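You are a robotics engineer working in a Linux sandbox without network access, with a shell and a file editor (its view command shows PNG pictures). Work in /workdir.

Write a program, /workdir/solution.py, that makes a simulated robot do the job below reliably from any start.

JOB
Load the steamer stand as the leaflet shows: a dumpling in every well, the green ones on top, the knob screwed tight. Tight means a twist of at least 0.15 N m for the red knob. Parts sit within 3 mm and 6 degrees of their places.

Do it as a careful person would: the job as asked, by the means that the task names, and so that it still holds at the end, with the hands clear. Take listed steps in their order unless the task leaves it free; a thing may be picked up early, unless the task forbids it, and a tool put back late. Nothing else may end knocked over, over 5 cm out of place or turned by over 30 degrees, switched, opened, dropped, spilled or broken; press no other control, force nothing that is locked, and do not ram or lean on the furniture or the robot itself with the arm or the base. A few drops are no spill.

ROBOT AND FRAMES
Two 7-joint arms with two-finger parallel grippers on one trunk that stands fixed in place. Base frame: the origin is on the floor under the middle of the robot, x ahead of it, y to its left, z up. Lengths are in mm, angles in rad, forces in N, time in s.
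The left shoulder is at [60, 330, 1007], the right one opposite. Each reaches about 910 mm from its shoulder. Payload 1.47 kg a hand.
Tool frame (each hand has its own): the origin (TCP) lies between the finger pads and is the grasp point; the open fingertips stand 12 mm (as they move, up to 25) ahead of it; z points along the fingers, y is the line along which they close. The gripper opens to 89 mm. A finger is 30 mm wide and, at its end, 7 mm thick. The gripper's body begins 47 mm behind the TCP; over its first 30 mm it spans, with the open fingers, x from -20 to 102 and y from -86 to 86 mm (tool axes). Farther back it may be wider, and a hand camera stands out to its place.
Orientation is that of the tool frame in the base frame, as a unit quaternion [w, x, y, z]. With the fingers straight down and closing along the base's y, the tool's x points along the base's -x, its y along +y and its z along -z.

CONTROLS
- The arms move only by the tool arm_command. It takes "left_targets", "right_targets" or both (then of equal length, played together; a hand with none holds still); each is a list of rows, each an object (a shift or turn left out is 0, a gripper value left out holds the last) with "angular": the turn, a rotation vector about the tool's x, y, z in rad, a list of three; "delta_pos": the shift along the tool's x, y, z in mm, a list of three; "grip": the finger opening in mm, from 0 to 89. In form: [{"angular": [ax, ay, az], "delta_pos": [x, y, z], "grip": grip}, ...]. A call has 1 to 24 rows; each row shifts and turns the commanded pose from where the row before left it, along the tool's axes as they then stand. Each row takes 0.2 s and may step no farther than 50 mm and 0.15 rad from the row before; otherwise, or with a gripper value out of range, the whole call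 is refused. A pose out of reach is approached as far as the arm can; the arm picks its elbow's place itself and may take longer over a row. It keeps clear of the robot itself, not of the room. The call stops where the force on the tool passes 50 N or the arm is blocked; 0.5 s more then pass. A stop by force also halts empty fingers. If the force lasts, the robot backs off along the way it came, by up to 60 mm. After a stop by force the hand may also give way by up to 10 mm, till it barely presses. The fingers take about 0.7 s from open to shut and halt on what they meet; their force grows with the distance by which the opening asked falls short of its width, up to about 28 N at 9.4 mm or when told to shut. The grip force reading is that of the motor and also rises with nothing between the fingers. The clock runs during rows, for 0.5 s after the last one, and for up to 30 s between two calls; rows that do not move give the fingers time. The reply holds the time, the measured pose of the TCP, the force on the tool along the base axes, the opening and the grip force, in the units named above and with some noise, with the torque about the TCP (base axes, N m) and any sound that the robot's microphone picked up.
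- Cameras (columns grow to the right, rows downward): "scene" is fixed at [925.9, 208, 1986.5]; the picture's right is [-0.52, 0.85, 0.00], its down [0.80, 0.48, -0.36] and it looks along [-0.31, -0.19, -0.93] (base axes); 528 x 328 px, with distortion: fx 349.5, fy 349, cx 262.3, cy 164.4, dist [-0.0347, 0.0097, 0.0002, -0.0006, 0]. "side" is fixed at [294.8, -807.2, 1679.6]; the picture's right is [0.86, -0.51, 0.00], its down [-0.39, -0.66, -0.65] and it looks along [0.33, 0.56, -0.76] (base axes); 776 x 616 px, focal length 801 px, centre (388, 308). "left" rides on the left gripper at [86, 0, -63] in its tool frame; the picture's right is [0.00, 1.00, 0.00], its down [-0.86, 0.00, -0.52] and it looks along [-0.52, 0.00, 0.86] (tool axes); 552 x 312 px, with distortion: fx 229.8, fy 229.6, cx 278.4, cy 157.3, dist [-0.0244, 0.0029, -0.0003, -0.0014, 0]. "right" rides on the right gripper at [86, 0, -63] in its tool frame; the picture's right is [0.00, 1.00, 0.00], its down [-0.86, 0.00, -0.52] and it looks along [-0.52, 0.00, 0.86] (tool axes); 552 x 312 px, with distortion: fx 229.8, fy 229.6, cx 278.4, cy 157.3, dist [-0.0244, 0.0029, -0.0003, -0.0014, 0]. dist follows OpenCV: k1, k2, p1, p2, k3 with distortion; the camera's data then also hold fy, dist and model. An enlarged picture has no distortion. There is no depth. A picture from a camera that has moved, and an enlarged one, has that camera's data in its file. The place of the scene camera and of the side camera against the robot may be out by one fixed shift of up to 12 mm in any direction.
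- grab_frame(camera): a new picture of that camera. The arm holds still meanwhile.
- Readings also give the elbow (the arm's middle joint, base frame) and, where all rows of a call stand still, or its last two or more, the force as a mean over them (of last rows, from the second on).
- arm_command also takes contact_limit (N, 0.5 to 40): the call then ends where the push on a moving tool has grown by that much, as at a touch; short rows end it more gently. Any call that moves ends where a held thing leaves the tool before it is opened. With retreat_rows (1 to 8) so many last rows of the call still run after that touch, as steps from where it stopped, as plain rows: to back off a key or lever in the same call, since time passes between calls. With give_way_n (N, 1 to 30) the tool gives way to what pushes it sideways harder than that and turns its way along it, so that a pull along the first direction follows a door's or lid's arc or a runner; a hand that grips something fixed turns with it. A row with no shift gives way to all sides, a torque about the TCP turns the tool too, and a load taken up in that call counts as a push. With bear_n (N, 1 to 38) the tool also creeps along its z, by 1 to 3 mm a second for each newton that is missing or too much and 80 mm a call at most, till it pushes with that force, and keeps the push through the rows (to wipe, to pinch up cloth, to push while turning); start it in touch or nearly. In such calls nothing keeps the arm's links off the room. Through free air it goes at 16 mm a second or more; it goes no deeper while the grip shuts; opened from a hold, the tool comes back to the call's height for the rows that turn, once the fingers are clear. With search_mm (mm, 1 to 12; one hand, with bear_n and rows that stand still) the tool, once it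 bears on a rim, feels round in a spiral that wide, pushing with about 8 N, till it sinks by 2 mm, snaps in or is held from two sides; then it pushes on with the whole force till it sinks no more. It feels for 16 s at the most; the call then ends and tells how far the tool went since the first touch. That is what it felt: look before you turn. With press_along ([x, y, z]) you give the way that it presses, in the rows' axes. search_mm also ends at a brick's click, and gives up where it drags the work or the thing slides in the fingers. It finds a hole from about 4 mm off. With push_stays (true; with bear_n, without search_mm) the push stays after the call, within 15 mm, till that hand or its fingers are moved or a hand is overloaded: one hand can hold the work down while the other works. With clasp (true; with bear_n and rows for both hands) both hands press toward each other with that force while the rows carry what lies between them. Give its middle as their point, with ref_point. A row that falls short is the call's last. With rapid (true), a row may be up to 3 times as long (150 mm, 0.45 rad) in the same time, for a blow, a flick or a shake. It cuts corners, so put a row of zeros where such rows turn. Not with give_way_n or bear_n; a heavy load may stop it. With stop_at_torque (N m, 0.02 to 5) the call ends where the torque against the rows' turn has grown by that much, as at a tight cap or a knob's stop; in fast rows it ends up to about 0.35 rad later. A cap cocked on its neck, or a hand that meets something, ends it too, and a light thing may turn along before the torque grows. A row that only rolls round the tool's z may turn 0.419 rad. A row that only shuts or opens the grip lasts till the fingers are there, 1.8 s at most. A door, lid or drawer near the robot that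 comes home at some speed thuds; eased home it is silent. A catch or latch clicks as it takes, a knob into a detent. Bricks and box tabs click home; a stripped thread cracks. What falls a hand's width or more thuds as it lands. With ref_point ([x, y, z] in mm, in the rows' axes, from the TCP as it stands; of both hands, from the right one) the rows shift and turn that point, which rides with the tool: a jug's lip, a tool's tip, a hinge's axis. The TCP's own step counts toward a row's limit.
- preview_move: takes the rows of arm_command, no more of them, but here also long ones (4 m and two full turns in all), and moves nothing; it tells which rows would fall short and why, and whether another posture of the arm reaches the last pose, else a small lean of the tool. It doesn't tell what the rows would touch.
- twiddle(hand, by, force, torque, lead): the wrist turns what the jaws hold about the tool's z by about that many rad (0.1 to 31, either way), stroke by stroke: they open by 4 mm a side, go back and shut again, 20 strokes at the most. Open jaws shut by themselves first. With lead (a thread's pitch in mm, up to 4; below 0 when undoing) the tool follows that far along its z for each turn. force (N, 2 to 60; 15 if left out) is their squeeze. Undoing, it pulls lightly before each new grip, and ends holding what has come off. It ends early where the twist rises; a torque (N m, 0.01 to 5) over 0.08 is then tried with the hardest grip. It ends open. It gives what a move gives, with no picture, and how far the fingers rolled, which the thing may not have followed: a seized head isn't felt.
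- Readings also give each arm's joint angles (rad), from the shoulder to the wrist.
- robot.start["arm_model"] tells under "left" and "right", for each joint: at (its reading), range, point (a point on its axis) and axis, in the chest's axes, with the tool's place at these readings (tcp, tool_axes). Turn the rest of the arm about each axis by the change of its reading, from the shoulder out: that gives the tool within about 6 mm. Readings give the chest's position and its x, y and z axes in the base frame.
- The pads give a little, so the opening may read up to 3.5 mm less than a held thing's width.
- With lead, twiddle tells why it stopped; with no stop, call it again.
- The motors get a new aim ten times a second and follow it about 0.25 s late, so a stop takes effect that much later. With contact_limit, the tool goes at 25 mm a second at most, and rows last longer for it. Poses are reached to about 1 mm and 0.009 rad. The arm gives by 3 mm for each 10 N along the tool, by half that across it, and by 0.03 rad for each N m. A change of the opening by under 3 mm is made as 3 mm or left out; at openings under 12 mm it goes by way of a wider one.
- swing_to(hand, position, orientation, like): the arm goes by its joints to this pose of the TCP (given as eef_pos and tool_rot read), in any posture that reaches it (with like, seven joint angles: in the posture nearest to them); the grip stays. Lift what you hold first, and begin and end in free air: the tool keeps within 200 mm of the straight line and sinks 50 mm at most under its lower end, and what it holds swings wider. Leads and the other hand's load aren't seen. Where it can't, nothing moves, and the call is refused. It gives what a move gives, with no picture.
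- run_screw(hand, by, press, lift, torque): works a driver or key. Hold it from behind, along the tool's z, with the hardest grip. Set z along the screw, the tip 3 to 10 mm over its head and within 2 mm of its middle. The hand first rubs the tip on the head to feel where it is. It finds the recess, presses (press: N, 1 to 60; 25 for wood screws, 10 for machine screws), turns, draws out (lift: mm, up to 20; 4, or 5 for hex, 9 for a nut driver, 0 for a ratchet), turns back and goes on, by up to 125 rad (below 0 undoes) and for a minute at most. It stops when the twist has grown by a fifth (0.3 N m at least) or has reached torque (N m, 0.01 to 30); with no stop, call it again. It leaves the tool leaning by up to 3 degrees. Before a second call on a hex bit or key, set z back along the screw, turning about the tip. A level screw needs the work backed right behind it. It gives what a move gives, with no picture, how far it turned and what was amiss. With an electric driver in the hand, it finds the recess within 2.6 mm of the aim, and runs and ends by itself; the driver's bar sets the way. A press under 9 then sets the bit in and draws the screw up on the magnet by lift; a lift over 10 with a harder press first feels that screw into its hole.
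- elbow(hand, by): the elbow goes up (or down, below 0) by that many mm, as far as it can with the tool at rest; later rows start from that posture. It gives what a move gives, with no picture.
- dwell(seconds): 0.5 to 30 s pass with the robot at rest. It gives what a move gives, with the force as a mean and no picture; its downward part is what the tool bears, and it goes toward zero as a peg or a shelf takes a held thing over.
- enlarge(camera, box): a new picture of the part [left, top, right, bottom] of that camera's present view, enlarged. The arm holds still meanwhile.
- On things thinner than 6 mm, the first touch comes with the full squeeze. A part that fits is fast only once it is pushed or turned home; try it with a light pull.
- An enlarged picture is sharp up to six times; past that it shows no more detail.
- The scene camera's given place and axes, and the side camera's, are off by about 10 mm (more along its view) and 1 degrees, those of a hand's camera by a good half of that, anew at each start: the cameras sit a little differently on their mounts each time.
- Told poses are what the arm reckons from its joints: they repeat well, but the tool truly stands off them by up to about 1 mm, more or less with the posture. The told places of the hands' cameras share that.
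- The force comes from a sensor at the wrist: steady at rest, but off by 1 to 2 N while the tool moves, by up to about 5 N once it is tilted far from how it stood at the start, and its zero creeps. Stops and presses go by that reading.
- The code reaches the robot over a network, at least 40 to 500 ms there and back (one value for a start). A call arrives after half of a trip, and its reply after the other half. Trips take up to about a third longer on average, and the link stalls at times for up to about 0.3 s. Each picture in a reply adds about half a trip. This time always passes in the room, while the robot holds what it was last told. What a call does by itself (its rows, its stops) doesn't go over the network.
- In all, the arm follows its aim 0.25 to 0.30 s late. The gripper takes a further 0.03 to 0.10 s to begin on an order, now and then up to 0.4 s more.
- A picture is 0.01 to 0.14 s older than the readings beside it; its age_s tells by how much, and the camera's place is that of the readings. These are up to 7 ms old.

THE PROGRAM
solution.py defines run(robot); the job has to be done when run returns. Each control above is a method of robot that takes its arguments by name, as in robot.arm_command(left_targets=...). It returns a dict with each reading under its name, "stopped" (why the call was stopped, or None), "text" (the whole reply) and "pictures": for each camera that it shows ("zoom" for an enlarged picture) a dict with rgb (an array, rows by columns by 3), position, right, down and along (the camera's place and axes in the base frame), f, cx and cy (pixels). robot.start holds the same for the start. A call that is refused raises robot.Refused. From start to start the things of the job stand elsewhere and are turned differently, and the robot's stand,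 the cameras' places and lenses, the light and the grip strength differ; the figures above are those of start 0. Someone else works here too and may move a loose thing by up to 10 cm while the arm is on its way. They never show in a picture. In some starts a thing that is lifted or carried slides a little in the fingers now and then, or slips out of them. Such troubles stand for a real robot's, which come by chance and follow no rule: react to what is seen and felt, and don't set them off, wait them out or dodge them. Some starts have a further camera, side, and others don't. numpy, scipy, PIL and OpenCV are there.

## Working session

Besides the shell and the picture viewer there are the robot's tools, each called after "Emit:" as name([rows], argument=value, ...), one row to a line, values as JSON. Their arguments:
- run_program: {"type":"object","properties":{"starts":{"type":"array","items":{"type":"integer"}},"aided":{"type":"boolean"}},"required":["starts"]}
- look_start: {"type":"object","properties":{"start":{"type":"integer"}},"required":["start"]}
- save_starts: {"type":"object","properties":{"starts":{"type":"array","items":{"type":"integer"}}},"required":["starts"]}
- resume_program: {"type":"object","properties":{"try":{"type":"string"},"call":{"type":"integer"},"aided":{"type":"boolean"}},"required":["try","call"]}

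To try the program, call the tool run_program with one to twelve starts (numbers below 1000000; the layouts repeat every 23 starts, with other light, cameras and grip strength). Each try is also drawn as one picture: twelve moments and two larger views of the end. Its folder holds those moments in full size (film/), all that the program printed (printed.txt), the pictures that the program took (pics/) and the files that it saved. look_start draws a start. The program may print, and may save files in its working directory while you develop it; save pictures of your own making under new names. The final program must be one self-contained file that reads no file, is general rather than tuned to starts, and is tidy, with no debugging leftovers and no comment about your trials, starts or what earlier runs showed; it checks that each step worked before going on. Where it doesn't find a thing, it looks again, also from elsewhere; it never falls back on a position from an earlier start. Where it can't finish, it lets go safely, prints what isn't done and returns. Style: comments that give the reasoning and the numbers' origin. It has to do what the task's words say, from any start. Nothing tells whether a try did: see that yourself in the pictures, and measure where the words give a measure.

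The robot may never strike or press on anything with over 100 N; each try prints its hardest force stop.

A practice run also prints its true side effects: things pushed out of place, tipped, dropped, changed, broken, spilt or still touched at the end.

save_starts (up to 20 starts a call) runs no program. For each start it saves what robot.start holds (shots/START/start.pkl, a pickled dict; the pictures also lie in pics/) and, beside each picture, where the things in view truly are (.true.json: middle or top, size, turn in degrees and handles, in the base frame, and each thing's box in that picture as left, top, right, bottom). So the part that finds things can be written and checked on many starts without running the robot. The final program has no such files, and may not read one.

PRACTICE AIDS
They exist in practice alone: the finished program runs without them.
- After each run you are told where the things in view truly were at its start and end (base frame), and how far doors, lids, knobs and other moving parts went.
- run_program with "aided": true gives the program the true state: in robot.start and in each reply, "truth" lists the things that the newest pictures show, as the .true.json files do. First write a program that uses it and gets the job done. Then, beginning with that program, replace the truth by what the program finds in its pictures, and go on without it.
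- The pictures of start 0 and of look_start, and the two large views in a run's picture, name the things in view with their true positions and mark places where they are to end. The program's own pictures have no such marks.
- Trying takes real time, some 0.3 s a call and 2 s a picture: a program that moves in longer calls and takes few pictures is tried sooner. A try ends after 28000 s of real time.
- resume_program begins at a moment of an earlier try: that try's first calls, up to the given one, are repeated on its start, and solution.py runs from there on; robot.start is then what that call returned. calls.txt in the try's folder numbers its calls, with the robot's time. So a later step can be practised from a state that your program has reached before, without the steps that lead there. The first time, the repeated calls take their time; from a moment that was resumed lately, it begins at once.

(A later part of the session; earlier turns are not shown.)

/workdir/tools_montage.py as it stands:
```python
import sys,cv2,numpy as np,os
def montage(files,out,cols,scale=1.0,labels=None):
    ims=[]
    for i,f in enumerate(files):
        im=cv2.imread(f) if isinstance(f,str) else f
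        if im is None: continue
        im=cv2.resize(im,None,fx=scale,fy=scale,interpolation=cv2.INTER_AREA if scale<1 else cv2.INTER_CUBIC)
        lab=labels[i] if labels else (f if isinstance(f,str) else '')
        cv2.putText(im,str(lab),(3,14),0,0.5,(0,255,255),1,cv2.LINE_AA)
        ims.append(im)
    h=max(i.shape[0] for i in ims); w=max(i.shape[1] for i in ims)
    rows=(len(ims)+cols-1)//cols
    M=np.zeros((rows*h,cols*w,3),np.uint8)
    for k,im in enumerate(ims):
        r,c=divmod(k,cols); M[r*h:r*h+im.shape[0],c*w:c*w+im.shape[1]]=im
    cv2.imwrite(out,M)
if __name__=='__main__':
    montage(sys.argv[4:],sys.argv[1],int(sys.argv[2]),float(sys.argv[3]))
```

```bash
cd /workdir && cat src/e_scene.py src/f_plan.py
```

```text
# ----------------------------------------------------------------------------------------------
# What lies where
# ----------------------------------------------------------------------------------------------
SMALL = (WHEAT, GREEN, SHORT, LONG, KNOB)


def colour_mask(view, colour):
    return colour(*np.moveaxis(view.tone, -1, 0))


def thick_spots(mask, least, apart):
    """Pixel places (column, row) and radii of the largest circles that fit a mask, `apart` from each other."""
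    depth = cv2.distanceTransform(np.pad(mask, 1).astype(np.uint8), cv2.DIST_L2, 5)[1:-1, 1:-1]
    spots = []
    while depth.max() >= least:
        _, radius, _, place = cv2.minMaxLoc(depth)
        spots.append((np.array(place, float), radius))
        cv2.circle(depth, place, round(max(apart, 1.4 * radius)), 0, -1)
    return spots


def blobs(view, kind, scale, nearer):
    """Pixels at which a part of this kind may be, at this scale or up to so many times nearer."""
    mask = colour_mask(view, kind.colour) & (view.fingers < 0.5)
    if kind is WHEAT:
        mask &= view.contrast < 0.10 + 0.15 / scale
    mask = cv2.morphologyEx(mask.astype(np.uint8), cv2.MORPH_OPEN, disc(scale))
    # Highlights and bores leave holes.
    mask = ndimage.binary_fill_holes(cv2.morphologyEx(mask, cv2.MORPH_CLOSE, disc((0 if kind is WHEAT else 3) * scale)))
    if kind in (WHEAT, GREEN):
        return [uv for uv, radius in thick_spots(mask, 9 * scale, 26 * scale) if radius < 24 * scale * nearer]
    count, _, stats, centres = cv2.connectedComponentsWithStats(mask.astype(np.uint8))
    return [centres[i] for i in range(1, count) if 130 < stats[i, 4] / scale ** 2 < 1600 * nearer ** 2]


def coloured_share(views, thing):
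    """How much of the thing's inside has its kind's colour."""
    shares = []
    for view in views:
        uv = outline(view, thing)[1]
        middle = view.project(thing.centre)
        uv = np.concatenate([middle + k * (uv - middle) for k in (0.6, 0.7, 0.8)])
        smooth = sample(view.contrast, uv) < 0.08 + 0.08 / view.scale(thing.centre)
        shares.append(thing.kind.colour(*sample(view.tone, uv).T) & (smooth | (thing.kind is not WHEAT)))
    return np.concatenate(shares + [[False]]).mean()


def best_pose(views, kind, point, floors, enough):
    """The pose that explains the pictures best, of a part near `point` that rests at one of these heights."""
    def each(thing, slack):      # views from different postures disagree by a millimetre, so each may shift it
        fits = [fit_outline([view], thing, slack, (2, 1.2)) for view in views]
        return replace(thing, match=np.mean([fit.match for fit in fits]))

    def resting(frame, floor):
        guess = Thing(kind, point * [1, 1, 0], frame)
        return replace(guess, centre=guess.centre + UP * (floor - guess.bottom()))

    upright = max((each(fit_outline(views, resting(np.eye(3), floor), (10, 10, 0.1, 0.1), (9, 6, 4, 2)), (1, 1, 0.3, 0.1))
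                   for floor in floors), key=lambda fit: fit.match)
    upright.frame = np.eye(3)
    if upright.match > enough:
        return upright
    starts = ([(90, yaw) for yaw in range(0, 180, 45)] if kind in (SHORT, LONG) else
              [(90, yaw) for yaw in range(0, 360, 45)] + [(180, 0)] if kind is KNOB else
              [(tilt, yaw) for tilt in (30, 71, 159) for yaw in range(0, 360, 90 // min(len(views), 2))])
    fits = [fit_outline(views, resting(turn(heading(yaw), tilt), min(floors)), (10, 10, 3, 30), (9, 6, 4, 2, 1.2))
            for tilt, yaw in starts]
    fits = [each(fit_outline(views, fit, (10, 10, 3, 30), (2, 1.2)), (1, 1, 1, 0.1))
            for fit in sorted(fits, key=lambda fit: -fit.match)[:4]]
    best = max(fits, key=lambda fit: fit.match)
    if len(views) > 1: dbg('     poses', round(upright.match, 2), [(round(f.match, 2), round(tilt_of(f.axis)), round(bearing(f.axis)), round(f.bottom(), 1)) for f in fits])  #DBG
    return best if best.match > upright.match + 0.05 and tilt_of(best.axis) > 10 else upright


class Table:
    """The board's outline and the furniture round it, worked out from views from above."""

    CELL = 2.5
    GRID = np.stack(np.meshgrid(np.arange(300, 1000, CELL), np.arange(-850, 850, CELL), indexing="ij"), -1)

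    def chart(self, views, colour, z):
        """For each cell of the plane at this height, the share of the views that show this colour there."""
        points = np.dstack([self.GRID, np.full(self.GRID.shape[:2], z)])
        votes, seen = np.zeros((2, *points.shape[:2]))
        for view in views:
            uv = view.project(points)
            shown = view.shows(uv)
            seen += shown
            votes += shown * sample(colour_mask(view, colour).astype(np.float32), uv)
        return votes / np.maximum(seen, 1)

    def discs(self, views, kind, floor):
        """Steel discs of this kind's size that rest at this height, each with the views that show it."""
        steel = (self.chart(views, is_steel, floor + kind.height) > 0.4).astype(np.uint8)
        steel = ndimage.binary_fill_holes(cv2.morphologyEx(steel, cv2.MORPH_CLOSE, disc(2)))
        found = []
        for (column, row), _ in thick_spots(steel, 40 / self.CELL, 100 / self.CELL):
            guess = standing(kind, self.GRID[int(row), int(column)], floor)
            near = [view for view in views if view.holds(view.project(guess.centre), -30)]
            found.append((fit_outline(near, guess, (30, 30, 0.3, 2), (20, 14, 8, 4, 2), 1.5), near))
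        return sorted(found, key=lambda pair: -pair[0].match)

    def find_plates(self, views):
        """The plates that lie on the table: discs with vents."""
        plates = [max((fit_vents(near, replace(rim, frame=rim.frame @ turn(UP, yaw)), (10, 10, 4, 6, 20))
                       for yaw in range(0, 90, 15)), key=lambda fit: fit.match)
                  for rim, near in self.discs(views, PLATE, BOARD_Z)]
        return [replace(plate, sure=True) for plate in plates if plate.match >= 14 and plate.centre[2] < BOARD_Z + 25]

    def find_board(self, views):
        """The board is the broadest stretch of wood before the robot; it ends where cloth outweighs wood."""
        wood, cloth = self.chart(views, is_wood, BOARD_Z) > 0.5, self.chart(views, is_cloth, BOARD_Z) > 0.4
        ahead = abs(self.GRID[0, :, 1]) < 350
        point = np.array([self.GRID[ndimage.uniform_filter1d(wood[:, ahead].mean(1), 90, mode="constant").argmax(), 0, 0], 0])
        labels = ndimage.label(cv2.morphologyEx(wood.astype(np.uint8), cv2.MORPH_OPEN, disc(2)))[0]
        near = labels[(np.linalg.norm(self.GRID - point[:2], axis=-1) < 110) & (labels > 0)]
        box = cv2.minAreaRect(self.GRID[labels == np.bincount(near).argmax()].astype(np.float32))
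        self.axes = turn(UP, wrap(box[2], 90))[:2, :2]
        offsets = (self.GRID - point[:2]) @ self.axes
        limits = [[-np.inf, np.inf], [-350, 350]]
        for axis in (0, 1):
            band = (offsets[..., 1 - axis] > limits[1 - axis][0]) & (offsets[..., 1 - axis] < limits[1 - axis][1])
            steps = np.arange(-900, 900, self.CELL)
            excess = np.histogram(offsets[..., axis][band], steps, weights=cloth[band] - 1.0 * wood[band])[0]
            ends = steps[:-1][excess > 0]
            limits[axis] = [ends[ends < 0].max(initial=-900) + self.CELL, ends[ends > 0].min(initial=900)]
        self.middle, self.half = point[:2] @ self.axes + np.mean(limits, 1), np.diff(limits)[:, 0] / 2

    def inset(self, points):
        """How far points lie inside the board's outline; below 0 if outside."""
        return (self.half - abs(points[..., :2] @ self.axes - self.middle)).min(-1)

    def floor(self, points, margin=0.0):
        return np.where(self.inset(points) > -margin, BOARD_Z, CLOTH_Z)

    def is_open(self, view, point):
        """Whether a point lies on the board or amid bare cloth, not on furniture or beyond the table."""
        around = view.project(point * [1, 1, 0] + UP * CLOTH_Z + ring(30, 24))
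        around = around[view.shows(around)]
        before = (point[:2] @ self.axes - self.middle)[0] < -self.half[0] - 10
        return self.inset(point) > -5 or not before and is_cloth(*sample(view.tone, around).T).sum() > 0.3 * len(around)

    def floors(self, point):
        """What a part at this place may rest on: near the board's edge, either."""
        return sorted({float(self.floor(point, -20)), float(self.floor(point, 20))})

    def find_parts(self, views, tier=None):
        """The small parts on the board, on the cloth and on the stand's top plate, the surest first."""
        sightings = []
        for view in views:
            scale = float(view.scale(view.at_height(view.centre, BOARD_Z + 10)))
            for kind in SMALL:
                for uv in blobs(view, kind, scale, 1.6 if tier else 1.0):
                    floors = self.floors(view.at_height(uv, BOARD_Z + 12))
                    if tier and np.linalg.norm(view.at_height(uv, tier.centre[2] + 10) - tier.centre) < PLATE.radius:
                        floors = [tier.place(WELLS[0])[2]]
                    point = view.at_height(uv, floors[-1] + kind.height * (0.5 if kind in (WHEAT, GREEN) else 0.7))
                    if view.holds(uv, 11 * scale) and (floors[0] > BOARD_Z or self.is_open(view, point)):
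                        thing = best_pose([view], kind, point, floors, 0.72)
                        share = coloured_share([view], thing)
                        LOG.append(('cand', kind.name, thing.centre, thing.axis, thing.match, share, view.n))  #DBG
                        if thing.match > 0.55 and share > 0.45:
                            sightings.append(thing)
        found = []
        for thing in sorted(sightings, key=lambda thing: -thing.match):
            if all(np.linalg.norm((thing.centre - other.centre)[:2]) > 18 for other in found):
                same = [s for s in sightings if s.kind is thing.kind and np.linalg.norm(s.centre - thing.centre) < 16]
                chances = sum(view.holds(view.project(thing.centre), 20 * view.scale(thing.centre)) for view in views)
                found.append(replace(thing, match=thing.match - 0.12 * max(chances - len(same), 0)))
        return sorted(found, key=lambda thing: -thing.match)

    def find_furniture(self, views, things):
        """Points on all beside the board that no line of sight to bare cloth, or to a part, has cleared."""
        masks = []
        for view in views:
            scale = float(view.scale(view.at_height(view.centre, BOARD_Z)))
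            pixels = np.dstack(np.meshgrid(*map(np.arange, view.size)))
            other = (~colour_mask(view, is_cloth) & (self.inset(view.at_height(pixels, BOARD_Z)) < -5)).astype(np.uint8)
            for thing in things:
                cv2.fillConvexPoly(other, cv2.convexHull(view.project(thing.place(thing.kind.shell * 1.1)).astype(np.int32)), 0)
            other = cv2.morphologyEx(other, cv2.MORPH_OPEN, disc(5 * scale))       # shadows leave slivers only
            count, labels, stats, _ = cv2.connectedComponentsWithStats(other)
            white = np.bincount(labels.ravel(), (colour_mask(view, is_steel) | colour_mask(view, is_wheat)).ravel())
            flour = (stats[:, 4] < 2500 * scale ** 2) & (white > 0.6 * stats[:, 4])
            other[flour[labels]] = 0
            masks.append(cv2.morphologyEx(other, cv2.MORPH_CLOSE, disc(4 * scale)))
        points = []
        for step, low, high in (4, 0, 48), (10, 48, 248):       # finely where the fingers go
            cells = np.moveaxis(np.mgrid[350:1050:step, -800:800:step, low + step / 2:high:step], 0, -1) + UP * CLOTH_Z
            solid = (self.inset(cells) < -6) & ((cells[..., :2] @ self.axes - self.middle)[..., 0] > -self.half[0])
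            seen = np.zeros_like(solid)
            for view, mask in zip(views, masks):
                index = np.nonzero(solid)
                uv = view.project(cells[index])
                shown = view.shows(uv)
                seen[index] |= shown
                solid[index] = ~shown | (sample(mask, uv) > 0)
            points.append(cells[solid & seen & ~ndimage.binary_erosion(solid, border_value=1)])
        edge = np.concatenate([np.linspace(a, b, 200) for a, b in zip([(-1, -1), (-1, 1), (1, 1), (1, -1)],
                                                                     [(-1, 1), (1, 1), (1, -1), (-1, -1)])])
        self.furniture = np.concatenate(points)
        self.rim = np.c_[(self.middle + edge * self.half) @ self.axes.T, np.full(len(edge), BOARD_Z - 3)]


def measure_tint(camera, views):
    """The board is by far the commonest brown in view; its tone tells a camera's cast and exposure."""
    tones = np.concatenate([view.raw_tone[::4, ::4].reshape(-1, 3) for view in views])
    brown = tones[(tones[:, 0] > 0.17) & (tones[:, 0] < 0.55) & (tones[:, 1] < -0.1)]
    camera.tint = np.median(brown, 0)
    for view in views:
        view.__dict__.pop("tone", None)


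# ----------------------------------------------------------------------------------------------
# Choosing how to hold a part and how to get there
# ----------------------------------------------------------------------------------------------
@dataclass
class Grip:
    top: float          # height above the part's foot up to which its sides are parallel enough to hold
    bites: tuple        # how far below that the fingertips may reach
    width: float        # the gap that reads while it is held
    closed: float       # the opening to ask for
    opening: float      # the opening that passes it


# A dumpling dents from 7 N on; an opening of 33 mm squeezes it with about 3 N.
GRIPS = {WHEAT: Grip(16, (8, 6), 34, 33, 46), GREEN: Grip(16, (8, 6), 34, 33, 46),
         SHORT: Grip(22, (12, 9, 6), 18, 0, 28), LONG: Grip(38, (15, 10, 6), 18, 0, 28),
         KNOB: Grip(28.5, (12, 8), 29.5, 0, 40), PLATE: Grip(17, (12,), 6, 0, 14)}
ROOMY = 6.0        # clearance beyond which more is no better: three times the error of eye and arm together
BACK = 70.0        # how far short of its goal the hand halts to look


@dataclass(eq=False)
class Hold:
    """A way to hold a part: the fingers close across its axis and lean by `pitch` against it."""
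    pitch: float
    height: float       # where the fingertips cross the axis, above the part's centre
    spot: tuple         # that place in the tool frame
    cost: float

    def poses(self, centres, frames):
        R = frames @ attitude(0, self.pitch)
        return centres + self.height * frames[..., 2] - R @ self.spot, R


def holds_for(kind):
    """The holds worth trying, the plainest and firmest first."""
    grip = GRIPS[kind]
    tip = fingertip(grip.width)
    if kind is PLATE:       # by the rim, on either side of the hand
        return [Hold(0, grip.top - grip.bites[0] - kind.height / 2, (0, side * 72, tip), 0) for side in (1, -1)]
    holds = []
    for pitch in (0, 10, -10, 20, -20, 28, -28, 34, -36, 40, -44, -52, -60):
        for bite in grip.bites:
            for x in (0, 5, -5, 10, -10):
                # The pad touches along the axis, from the fingertip to the part's top or the pad's side.
                length = min(bite, (14 - x * np.sign(pitch)) / max(abs(math.sin(math.radians(pitch))), 0.01))
                if length >= 5:
                    cost = abs(pitch) / 25 + (x / 10) ** 2 + 2 * (1 - length / grip.bites[0])
                    holds.append(Hold(pitch, grip.top - bite - kind.height / 2, (x, 0, tip), cost))
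    return sorted(holds, key=lambda hold: hold.cost)


HOLDS = {kind: holds_for(kind) for kind in GRIPS}


def hand_boxes(gap):
    return np.concatenate([finger_boxes(gap), BODY_BOXES])


class Room:
    """Answers how much room an arm has in given poses."""

    def __init__(self, table, things):
        self.table = table
        self.points = np.concatenate([table.furniture, table.rim] + [t.place(t.kind.shell) for t in things]).astype(np.float32)

    def clearance(self, arm, ps, Rs, boxes, enough=ROOMY):
        """For each pose, the least distance from these boxes to anything, up to `enough`."""
        tips = ps[:, None] + corners(boxes).reshape(-1, 3) @ np.swapaxes(Rs, 1, 2)
        # Heights are known better than outlines, so the table may come 3 mm closer.
        least = np.minimum((tips[..., 2] - self.table.floor(tips, 3)).min(1) + 3, enough)
        low, high = boxes[:, ::2].astype(np.float32), boxes[:, 1::2].astype(np.float32)
        for start in range(0, len(ps), 24):
            part = slice(start, start + 24)
            span = tips[part].reshape(-1, 3)
            points = self.points[((self.points > span.min(0) - enough) & (self.points < span.max(0) + enough)).all(1)]
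            local = (points - ps[part, None].astype(np.float32)) @ Rs[part].astype(np.float32)
            pose, index = np.nonzero(((local > low.min(0) - enough) & (local < high.max(0) + enough)).all(2))
            out = np.maximum(low - local[pose, index, None], local[pose, index, None] - high)
            distance = np.linalg.norm(np.maximum(out, 0), axis=2) + np.minimum(out.max(2), 0)
            np.minimum.at(least, start + pose, distance.min(1))
        # The wrist and the forearm that rises from it, as two balls.
        wrist = arm.wrist(ps, Rs)
        for centre in wrist, wrist + 110 * unit(unit((arm.shoulder - wrist) * [1, 1, 0]) + 0.6 * UP):
            least = np.minimum(least, self.tall.query(centre, distance_upper_bound=100)[0] - 68)
        return least

    @cached_property
    def tall(self):
        return cKDTree(self.points[self.points[:, 2] > BOARD_Z + 50])

    def rate(self, arm, ps, Rs, gap, ways, length, least):
        """Marks for working poses that are reached by a straight move of this length; -inf if unfit."""
        slack = np.minimum(arm.slack(ps, Rs), arm.slack(ps - length * ways, Rs))
        roll, wrist = arm.roll_room(ps, Rs), arm.wrist(ps, Rs)
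        fit = (slack > 4) & (roll > 25) & (Rs[:, 2, 2] < -0.4) & arm.clear_of_trunk(wrist)
        room = np.full(len(ps), ROOMY)
        for back in np.r_[0, np.arange(12, length, 24), length]:
            if fit.any():
                room[fit] = np.minimum(room[fit], self.clearance(arm, (ps - back * ways)[fit], Rs[fit], hand_boxes(gap)))
                fit &= room >= least
        return np.where(fit, room - ROOMY + np.minimum(slack / 40 - 1, 0) + np.minimum(roll / 70 - 1, 0), -np.inf)

    def route(self, arm, p, R, boxes):
        """Three legs to a pose (up, across and down), as low as leaves 12 mm of room on the way."""
        ends = self.clearance(arm, np.array([arm.p, p]), np.array([arm.R, R]), boxes, 12)
        best = (-np.inf, None)
        for level in np.arange(max(arm.p[2], p[2]), 1130, 25):
            for lean in 0, 1:      # straight up and down, or else along the fingers
                over = [q + (level - q[2]) * (r[:, 2] / r[2, 2] if lean else UP) for q, r in ((arm.p, arm.R), (p, R))]
                over = [arm.tucked(q, r) for q, r in zip(over, (arm.R, R))]
                ps, Rs = arm.sweep((over[0], arm.R), arm.present_twist(), over[1], R)
                legs = [(np.linspace(arm.p, over[0], 8), np.array([arm.R] * 8)), (arm.tucked(ps, Rs), Rs),
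                        (np.linspace(over[1], p, 8), np.array([R] * 8))]
                # Close by either end, the room that is there has to do.
                gone = [np.linalg.norm(ps - q, axis=1) for q in (arm.p, p)]
                needs = [min(ends[0], 5) - 1, np.minimum(np.minimum(*(e - 1 + d / 4 for e, d in zip(ends, gone))), 12),
                         min(ends[1], 5) - 1]
                spare = min((self.clearance(arm, *leg, boxes, 12) - need).min() for leg, need in zip(legs, needs))
                if spare >= 0:
                    return legs
                best = max(best, (spare, legs), key=lambda pair: pair[0])
        if best[0] < -8:
            raise Trouble("no free way for the hand")
        return best[1]


@dataclass(eq=False)
class Plan:
    arm: object
    thing: Thing
    pick: tuple         # the tool's pose at the part
    way: np.ndarray     # the direction in which it gets there
    goal: Thing         # the part as it is to be let go
    R: np.ndarray       # the tool's orientation there
    mark: float


def plan_move(arm, thing, room, goals, holds, least, rng, rise=BACK):
    """The best way for an arm to take a part to one of `goals`: (centres, frames, costs) of the part."""
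    centres, frames, costs = goals
    gap = GRIPS[thing.kind].opening
    grasps = thing.frame @ turn(UP, np.arange(45, 360, 90) if thing.kind is PLATE else np.arange(0, 360, 15))
    if thing.kind is not PLATE and tilt_of(thing.axis) > 10:       # so that some grasps close exactly level
        grasps = turn(UP, bearing(thing.axis)) @ turn((0, 1, 0), tilt_of(thing.axis)) @ turn(UP, np.arange(0, 360, 15))
    if thing.kind in (SHORT, LONG):                                 # either end may go up
        grasps = np.concatenate([grasps, grasps @ turn((1, 0, 0), 180)])
    best = None
    for hold in holds:
        if best and best.mark > -hold.cost - costs.min() - 0.4:
            break
        ps, Rs = hold.poses(thing.centre, grasps)
        ways = np.concatenate([np.tile(-UP, (len(ps), 1)), Rs[:, :, 2]])
        ps, Rs = np.concatenate([ps, ps]), np.concatenate([Rs, Rs])
        picks = room.rate(arm, ps, Rs, gap, ways, BACK, least) - 0.2 * (1 + ways[:, 2] > 0.01) + 0.1 * rng.random(len(ps))
        if picks.max() == -np.inf or best and best.mark > picks.max() - hold.cost - costs.min():
            continue
        qs, Qs = hold.poses(centres, frames)
        places = room.rate(arm, qs, Qs, gap, np.tile(-UP, (len(qs), 1)), rise, max(least, 2)) - costs
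        # Among equals, the pair with the least turn of the wrist between them.
        marks = picks[:, None] + places - abs(arm.twist(ps, Rs)[:, None] - arm.twist(qs, Qs)) / 600 - hold.cost
        i, j = np.unravel_index(marks.argmax(), marks.shape)
        if marks[i, j] > (best.mark if best else -np.inf):
            best = Plan(arm, thing, (ps[i], Rs[i]), ways[i], Thing(thing.kind, centres[j], frames[j]), Qs[j], marks[i, j])
            best.hold = hold  #DBG
    return best
```

```bash
cd /workdir && cat dev/lib.py dev/d1.py dev/e8.py dev/d6.py; ls runs; cat runs/012*/printed.txt | head -80
```

```text
import sys,glob,json,pickle,types,os
sys.path.insert(0,'/workdir')
from tools_montage import montage
import numpy as np, cv2
def code():
    m=types.ModuleType('sol'); sys.modules['sol']=m
    src=''.join(open(f).read() for f in sorted(glob.glob('/workdir/src/*.py')))
    open('/workdir/tmp/all.py','w').write(src)
    exec(compile(src,'/workdir/tmp/all.py','exec'),m.__dict__); return m
S=code()
def rundir(r):
    return r if os.path.isdir(r) else glob.glob(f'/workdir/runs/{r}*')[0]
def load(r,only=None):
    "views of a run"
    d=rundir(r); L=pickle.load(open(d+'/log.pkl','rb')); files=sorted(glob.glob(d+'/pics/*_zoom.png'),key=lambda f:int(os.path.basename(f).split('_')[0])); V=[]
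    for n,(e,f) in enumerate(zip([e[1] for e in L if e[0]=='pic'],files)):
        if only is not None and n not in only: V.append(None); continue
        pic=json.load(open(f[:-3]+'json')); pic['rgb']=cv2.imread(f)[...,::-1].copy()
        cam=types.SimpleNamespace(told_place=e['told'],place=e['place'],axes=e['axes'],tint=e.get('tint',np.array([.3,-.3,4.4])),pad_give=1.5)
        v=S.View(pic,cam,e['gap']); v.meta=e; v.n=n; V.append(v)
    return V,L
def bgr(v): return v.picture['rgb'][...,::-1].copy()
def truth(start):
    T={}
    for f in glob.glob(f'/workdir/shots/{start%23}/pics/*.true.json'):
        for t in json.load(open(f))['things']: T[t['name'],tuple(t['centre'])]=t
    return list(T.values())

def draw(im,v,thing,col=(0,255,255),k=1):
    P,uv,n=S.outline(v,thing)
    for p in uv: cv2.circle(im,tuple((((p+.5)*k-.5)*16).round().astype(int)),10,col,-1,cv2.LINE_AA,4)
    a=(v.project(np.array([thing.centre,thing.centre+thing.axis*15]))*k).astype(int); cv2.line(im,tuple(a[0]),tuple(a[1]),col,1,cv2.LINE_AA)
    return im
RUNS=['014_start1','014_start4','014_start8','014_start10','015_start25','015_start28','015_start32','015_start41','015_start42','015_start44']
def survey(r):
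    V,L=load('runs/'+r); V=[v for v in V if v.meta['by'].endswith('/run')]
    for h in('left','right'):
        W=[v for v in V if v.meta['hand']==h]; cam=W[0].camera
        for v in W: v.camera=cam
        S.measure_tint(cam,[v for v in W if v.C[0]>500])
    return V
from lib import *
import time
N=dict(zip(S.SMALL,(8,4,2,2,1)))
for r in (sys.argv[1:] or RUNS):
    V=survey(r); T=truth(int(r.split('start')[1])); t0=time.time(); S.LOG.clear()
    tb=S.Table(); plates,foot=tb.discs(V); tb.find_board(V,foot.centre); t1=time.time(); parts=tb.find_parts(V)
    print(r,'board',tb.middle-foot.centre[:2],tb.half,f't {t1-t0:.1f} {time.time()-t1:.1f}',len(plates),[(round(float(P[min(n,len(P))-1].match),2) if P else 0,len(P)-n,[(round(float(p.match),2),p.centre[:2].round().tolist()) for p in P[n:]]) for k,n in N.items() for P in[[p for p in parts if p.kind is k]]])
    allp=plates+[foot]+parts; out=[]
    for t in T:
        c=np.array(t['centre']); p=min(allp,key=lambda p:np.linalg.norm((p.centre-c)[:2])); e=p.centre-c
        if p is foot: e[2]=0
        if np.abs(e).max()>3.5 or abs(S.tilt_of(p.axis)-t["tilt"])>12: print('    ',t['name'],c,t['tilt'],'err',e,'tilt',S.tilt_of(p.axis).round(),round(p.match,2))
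    if len(sys.argv)>1:
        ims=[]
        for v in V:
            im=bgr(v)
            for p in allp:
                if v.holds(v.project(p.centre),-100): draw(im,v,p)
            ims.append(im)
        montage(ims,'tmp/m1.png',4,.85)
def run(robot):
    t0=time.time()
    arms=[Arm(robot,'left'),Arm(robot,'right')]
    def go(a,p,R):
        a.follow(*a.sweep((a.p,a.R),a.present_twist(),p,R),rest=2)
    try:
        for a in arms: go(a,np.array([430,a.side*420,1030.]),attitude(a.side*120))
        for a in arms:
            done=False
            for x,ys in ((770,(300,500,100)),(610,(0,200,400,600)),(450,(100,300,500)[::-1])):
                for y in ys:
                    p,R=a.camera.pose_for(np.array([x,a.side*y,BOARD_Z]),340,180,0)
                    go(a,p,R)
                    if x==770 and y==300: a.camera.calibrate()
                    a.camera.shoot([140,40,416,196])
            go(a,np.array([430,a.side*420,1030.]),attitude(a.side*120))
    finally:
        pickle.dump(LOG,open('log.pkl','wb')); print('real',time.time()-t0)
from lib import *
import time
ims=[]
for r in sys.argv[1:]:
    V=survey(r); tb=S.Table(); plates,foot=tb.discs(V); tb.find_board(V,foot.centre); parts=tb.find_parts(V); t0=time.time()
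    tb.find_furniture(V,plates+[p for p in parts if p.match>.6]); F=tb.furniture; print(r,len(F),time.time()-t0)
    im=np.zeros((700,1600,3),np.uint8); px=lambda p:(int(800-p[1]),int(1050-p[0]))
    cv2.rectangle(im,px(tb.middle-tb.half),px(tb.middle+tb.half),(0,80,160),1)
    cm=cv2.applyColorMap(np.arange(256,dtype=np.uint8)[:,None],cv2.COLORMAP_JET)[:,0]
    for b in F[np.argsort(F[:,2])]: cv2.circle(im,px(b),int(b[3]),cm[int(min(255,(b[2]-759)**.5*15))].tolist(),-1)
    for p in plates+parts: cv2.circle(im,px(p.centre),int(p.kind.radius),(255,255,255),1)
    ims.append(im[50:650])
    c=foot.centre+[0,-640,0]; W=[v for v in V if v.holds(v.project(c),-100)]
montage(ims,'tmp/m1.png',1,.8,sys.argv[1:])
002_start1
004_start0
005_start0
006_start0
007_start0
008_start4
009_start0
010_start0
011_start0
012_start0
013_start0
013_start10
013_start2
013_start7
014_start1
014_start10
014_start4
014_start8
015_start25
015_start28
015_start32
015_start41
015_start42
015_start44
016_start0
left go [ 450  350 1000] err [-0.3  0.2 -0.3] [-0.11  0.11 -0.11] F [-0.4, -0.7, 0.4] T [0.11, -0.06, 0.02] gap 88.8 0.1 t 2.2
right go [ 512.83  -64.   1012.58] err [-0.03  0.4   0.32] [0.19 0.01 0.17] F [0.0, -1.0, 0.5] T [0.1, 0.05, 0.12] gap 34.4 0.0 t 4.0
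right go [512.83 -64.   829.58] err [ 0.47 -0.5  -0.08] [ 0.  -0.1  0. ] F [-0.7, -0.9, 0.4] T [0.11, -0.02, 0.12] gap 34.4 0.1 t 5.6
right go [512.83 -64.   799.58] err [ 0.07 -0.4  -0.88] [-0.03  0.01  0.11] F [-0.4, -0.7, 0.4] T [0.09, 0.01, 0.11] gap 34.4 0.1 t 6.7
   F [-0.41, -0.85, 0.52] [0.11, 0.03, 0.12] [512.6, -64.3, 798.9] gap 34.4 0.0
right grip 0 gap 20.0 force 28.6 F [-0.5, -0.9, 0.5]
right go [512.83 -64.   990.58] err [-0.43  0.9   0.82] [-0.14  0.12  0.08] F [-0.3, -1.0, 0.0] T [0.12, 0.0, 0.12] gap 20.0 28.2 t 10.7
right go [569.83  40.   973.58] err [ 1.47  0.2  -1.08] [ 0.02 -0.1  -0.47] F [-0.4, -0.9, 0.1] T [0.1, 0.01, 0.11] gap 20.0 27.8 t 12.0
right go [569.83  40.   973.58] err [-0.03 -0.6   0.72] [ 0.  -0.1  0. ] F [-0.4, -0.7, 0.1] T [0.08, -0.01, 0.1] gap 20.0 28.5 t 12.8
   F [-0.39, -0.79, 0.13] [0.08, -0.01, 0.1] [569.9, 39.5, 974.3] gap 20.0 28.2
right go [569.83  40.   945.58] err [-0.73  0.   -0.78] [ 0.  -0.1  0. ] F [-0.3, -0.8, 0.4] T [0.1, 0.03, 0.11] gap 20.0 27.1 t 16.2
   F [-0.33, -1.04, 0.13] [0.1, 0.02, 0.11] [569.0, 40.2, 945.0] gap 20.0 27.8
STOPPED stopped in row 15 (right hand): the force on the tool changed by as much as was asked; the commanded pose now lies on the row's line, as far along as the tool got
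right go [569.83  40.   801.58] err [-0.93  0.8   9.42] [ 0.  -0.1  0. ] F [0.0, -0.5, 0.7] T [0.04, 0.08, 0.08] gap 20.0 27.6 t 23.6
   F [0.1, -0.46, 0.8] [0.07, 0.1, 0.1] [568.8, 40.6, 811.0] gap 20.0 27.9
right grip 28 gap 28.0 force 0.1 F [-0.4, -0.5, 0.2]
right go [542.06  40.46 853.16] err [-0.16 -0.76 -0.46] [ 0.11 -0.03  0.03] F [-0.6, -0.7, 0.2] T [0.07, -0.03, 0.09] gap 28.0 0.0 t 26.8
right go [ 542.06   40.46 1042.06] err [-0.46 -0.46  0.74] [ 0.    0.03 -0.  ] F [-0.3, -0.5, 0.0] T [0.04, 0.0, 0.07] gap 28.0 0.1 t 28.3
right go [ 480 -150 1000] err [ 0.1  0.  -1.3] [ 0.14 -0.03 -0.08] F [-0.3, -0.8, 0.4] T [0.09, 0.03, 0.1] gap 28.0 0.2 t 30.3
left go [ 553.72  259.16 1024.6 ] err [ 0.58 -0.26  0.  ] [ 0.36  0.01 -0.01] F [0.2, -0.3, -0.3] T [0.05, 0.01, -0.01] gap 13.6 0.0 t 32.0
left go [553.72 259.16 824.6 ] err [ 0.18 -0.86  0.9 ] [-0.36 -0.01 -0.12] F [0.2, -0.4, 0.5] T [0.02, 0.03, 0.0] gap 13.6 0.1 t 33.8
left go [553.72 259.16 798.3 ] err [-0.92  0.04 -0.5 ] [-0.4   0.1  -0.12] F [0.0, -0.1, -0.3] T [0.02, 0.01, 0.0] gap 13.6 0.0 t 35.2
   F [-0.02, -0.01, 0.05] [-0.01, 0.01, 0.01] [552.8, 259.0, 797.9] gap 13.6 0.1
left grip 0 gap 6.4 force 27.4 F [0.2, -0.4, 1.0]
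left go [553.72 259.16 824.6 ] err [-0.72 -0.26 -0.9 ] [0.57 0.45 0.35] F [-0.2, -0.1, -1.4] T [0.1, 0.05, 0.0] gap 6.1 27.5 t 38.5
   F [-0.02, -0.11, -1.31] [0.08, 0.07, 0.0] [553.4, 258.9, 824.1] gap 6.1 27.3
left go [553.72 259.16 989.6 ] err [-0.32  1.54 -0.1 ] [-0.29  0.14 -0.12] F [-0.1, 0.1, -1.3] T [0.06, 0.04, 0.0] gap 6.1 27.4 t 41.4
left go [506.   40.  989.6] err [ 0.9 -0.6  0.2] [-0.08 -0.08  0.08] F [0.0, -0.1, -1.0] T [0.03, 0.09, 0.0] gap 6.1 27.2 t 43.4
left go [506.   40.  972.6] err [ 0.4 -0.4  1. ] [-0.16 -0.32  0.  ] F [-0.1, -0.2, 0.7] T [0.01, -0.02, 0.0] gap 6.1 27.0 t 44.1
   F [0.4, -0.21, 0.56] [0.01, -0.06, -0.01] [506.1, 39.8, 973.3] gap 6.1 27.1
STOPPED stopped in row 3 (left hand): the force on the tool changed by as much as was asked; the commanded pose now lies on the row's line, as far along as the tool got
left go [506.   40.  944.6] err [-0.7 -0.7 26.7] [-0.   -0.16  0.16] F [-0.6, 0.3, 0.4] T [0.0, -0.03, 0.02] gap 6.1 27.3 t 46.4
   F [-0.63, 0.21, 0.24] [0.0, -0.01, 0.01] [505.5, 39.3, 971.6] gap 6.1 28.2
STOPPED stopped in row 2 (left hand): the force on the tool changed by as much as was asked; the commanded pose now lies on the row's line, as far along as the tool got
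left go [506.   40.  822.3] err [  0.1   0.7 146.4] [ 0.08 -0.57  0.16] F [2.5, 0.5, -1.4] T [0.06, 0.01, 0.05] gap 6.1 27.6 t 48.5
   F [2.31, 0.94, -1.07] [0.06, 0.03, 0.09] [506.2, 40.2, 968.6] gap 6.1 27.0
left grip 12 gap 12.0 force 0.1 F [0.1, 0.2, 0.2]
left go [505.6  39.7 993.6] err [-0.2  0.4  0.4] [ 0.   -0.16  0.  ] F [0.1, -0.1, -0.1] T [0.02, 0.03, 0.0] gap 12.0 0.0 t 51.9
left go [ 485.6   39.7 1000. ] err [ 0.3  0.2 -0.5] [ 0.   -0.   -0.16] F [0.4, 0.4, 0.1] T [-0.05, 0.07, 0.01] gap 12.0 0.0 t 52.6
left go [ 450  350 1000] err [0.  0.1 1.4] [-0.16  0.16  0.16] F [0.1, 0.1, 0.1] T [-0.01, 0.01, 0.0] gap 12.0 0.0 t 55.0
right go [ 485.24 -151.   1018.36] err [-0.04 -0.2  -1.06] [-0.21 -0.06 -0.15] F [-0.2, -0.4, 0.2] T [0.05, 0.0, 0.04] gap 48.0 0.1 t 56.0
right go [ 485.24 -151.    828.36] err [ 0.16 -0.1   1.74] [0.3  0.05 0.28] F [-0.4, -0.3, 0.2] T [0.04, -0.03, 0.05] gap 48.0 0.1 t 57.8
right go [ 485.24 -151.    799.36] err [-0.34  0.4  -0.76] [-0.21 -0.19 -0.15] F [-0.4, -0.7, -0.1] T [0.09, -0.04, 0.06] gap 48.0 0.0 t 59.1
right grip 34 gap 34.7 force 1.8 F [-0.5, -0.3, 0.5]
right go [ 485.24 -151.    998.36] err [ 0.36 -0.9  -0.66] [ 0.24  0.17 -0.08] F [-0.5, -0.2, -0.1] T [0.01, -0.05, 0.02] gap 34.7 1.5 t 61.7
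right go [546.35  71.65 998.36] err [-0.05 -0.25 -0.26] [ 0.02  0.05 -0.14] F [-0.1, -0.3, 1.5] T [0.09, 0.05, 0.04] gap 34.7 1.7 t 63.5
right go [546.35  71.65 847.36] err [0.65 0.55 0.84] [ 0.01 -0.18  0.15] F [0.3, -0.8, 0.6] T [0.15, 0.09, 0.04] gap 34.7 1.7 t 64.9
   F [0.05, -0.78, 0.34] [0.12, 0.06, 0.04] [546.7, 71.9, 847.8] gap 34.7 1.7
right go [546.35  71.65 831.86] err [-0.85  0.85  0.44] [ 0.06 -0.07  0.14] F [-0.5, 0.4, 1.0] T [0.13, 0.06, 0.05] gap 34.4 1.6 t 67.4
   F [-0.46, 0.04, 0.97] [0.13, 0.05, 0.05] [545.6, 72.2, 832.4] gap 34.7 1.1
right grip 44 gap 44.5 force 0.1 F [0.1, -0.9, 0.5]
right go [546.35  71.65 998.36] err [-0.45 -0.05  0.44] [-0.11  0.12  0.1 ] F [-0.2, -0.6, 0.9] T [0.11, 0.01, 0.04] gap 44.5 0.0 t 71.2
right go [ 498.38 -149.33 1018.36] err [-0.08  0.93 -1.06] [ 0.15 -0.34 -0.24] F [-0.1, -0.5, 0.7] T [0.08, 0.04, 0.04] gap 44.5 0.1 t 73.8
right go [ 557.24 -146.   1018.36] err [-0.44 -0.6  -0.56] [-0.1   0.05 -0.13] F [-0.4, -0.3, -0.1] T [0.04, -0.04, 0.05] gap 48.3 0.1 t 75.8
right go [ 557.24 -146.    828.36] err [ 0.26 -0.6  -0.76] [-0.1   0.05 -0.13] F [-0.1, -0.7, -0.3] T [0.09, 0.0, 0.06] gap 48.3 0.1 t 77.4
right go [ 557.24 -146.    799.36] err [-0.64  0.9   0.64] [-0.07 -0.06  0.45] F [-0.3, -0.8, 0.0] T [0.11, -0.03, 0.06] gap 48.3 0.1 t 78.7
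right grip 34 gap 34.7 force 1.7 F [-0.3, -0.9, 0.0]
right go [ 557.24 -146.    998.36] err [-0.24 -0.8   0.14] [ 0.13 -0.3  -0.1 ] F [-0.2, -0.2, -0.1] T [0.02, 0.0, 0.04] gap 34.7 1.5 t 82.0
right go [ 560.62 -145.33  998.36] err [ 0.38 -0.07 -0.66] [-0.09  0.18  0.05] F [0.3, 0.1, -0.3] T [-0.02, 0.04, -0.02] gap 34.7 1.7 t 86.7
right go [546.35   8.35 998.36] err [ 0.85 -0.75  0.84] [ 0.17  0.02 -0.21] F [-0.2, -0.1, -0.3] T [-0.02, -0.02, 0.0] gap 34.7 2.1 t 91.3
right go [546.35   8.35 847.36] err [-0.25  0.15  0.04] [ 0.17  0.02 -0.21] F [0.1, -0.1, -0.8] T [0.02, 0.0, 0.02] gap 34.7 1.9 t 92.7
   F [-0.03, 0.07, -0.69] [-0.02, 0.0, 0.02] [545.8, 9.1, 847.3] gap 34.7 1.8
right go [546.35   8.35 831.86] err [ 0.15 -0.55  0.04] [-0.39 -0.21 -0.09] F [-0.7, -0.9, 0.3] T [0.01, 0.01, 0.02] gap 34.4 1.9 t 95.1
   F [-0.58, -1.0, 0.19] [0.02, -0.01, 0.02] [546.4, 8.0, 832.1] gap 34.7 1.7
right grip 44 gap 44.5 force 0.1 F [-0.3, -0.1, -0.2]
right go [546.35   8.35 998.36] err [ 0.85 -0.35  0.54] [-0.04  0.18 -0.11] F [0.0, 0.0, -0.5] T [-0.01, -0.01, 0.01] gap 44.5 0.0 t 98.8
right go [ 501.62 -149.33 1018.36] err [-0.22 -0.37 -1.26] [0.4  0.14 0.08] F [0.3, 0.0, -0.6] T [-0.02, 0.07, -0.01] gap 44.5 0.2 t 103.8
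right go [ 628.24 -151.   1018.36] err [-0.04  0.6   0.34] [-0.32 -0.06 -0.17] F [-0.6, -0.4, 0.2] T [0.05, -0.06, 0.05] gap 48.3 0.1 t 108.6
right go [ 628.24 -151.    828.36] err [0.76 0.   0.54] [ 0.28 -0.19 -0.3 ] F [0.3, -0.4, 0.2] T [0.05, 0.04, 0.05] gap 48.3 0.1 t 110.1
right go [ 628.24 -151.    799.36] err [-0.04 -0.7   0.24] [-0.15 -0.19  0.21] F [-0.7, -0.4, 0.1] T [0.05, -0.08, 0.05] gap 48.3 0.1 t 112.1
right grip 34 gap 35.2 force 1.2 F [-0.7, -0.3, 0.7]
right go [ 628.24 -151.    998.36] err [ 1.26  0.   -0.56] [-0.04  0.51  0.23] F [-0.5, -0.5, -0.3] T [0.06, -0.05, 0.04] gap 34.7 1.0 t 114.7
right go [ 630.67 -149.38  998.36] err [-0.07  0.08 -0.26] [-0.12 -0.13 -0.35] F [0.1, -0.5, 0.4] T [0.08, 0.01, -0.02] gap 34.7 1.6 t 118.2
right go [609.65   8.35 998.36] err [  14.95 -124.45   -0.66] [-0.37 -0.46 88.27] F [0.4, -0.2, 0.1] T [0.02, 0.04, -0.02] gap 34.7 1.8 t 119.7
right go [609.65   8.35 847.36] err [-0.55  0.05  0.14] [ 0.19  0.11 -0.03] F [0.5, 0.4, -1.0] T [-0.06, 0.08, 0.02] gap 34.7 1.8 t 122.8
   F [0.34, 0.29, -0.68] [-0.05, 0.06, 0.01] [609.0, 8.4, 847.8] gap 34.7 2.5
right go [609.65   8.35 831.86] err [ 0.15 -0.05  0.24] [0.2  0.09 0.11] F [0.7, 0.5, 0.3] T [-0.07, 0.08, 0.03] gap 34.7 1.3 t 125.2
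   F [0.72, 0.24, 0.1] [-0.05, 0.09, 0.03] [609.7, 8.4, 832.1] gap 34.7 1.2
right grip 44 gap 43.5 force 0.1 F [0.6, 0.5, 0.0]
right go [609.65   8.35 998.36] err [-0.65  1.15 -0.46] [-0.39 -0.04 -0.05] F [0.0, 0.5, -0.3] T [-0.07, 0.01, 0.0] gap 43.5 0.0 t 129.0
```

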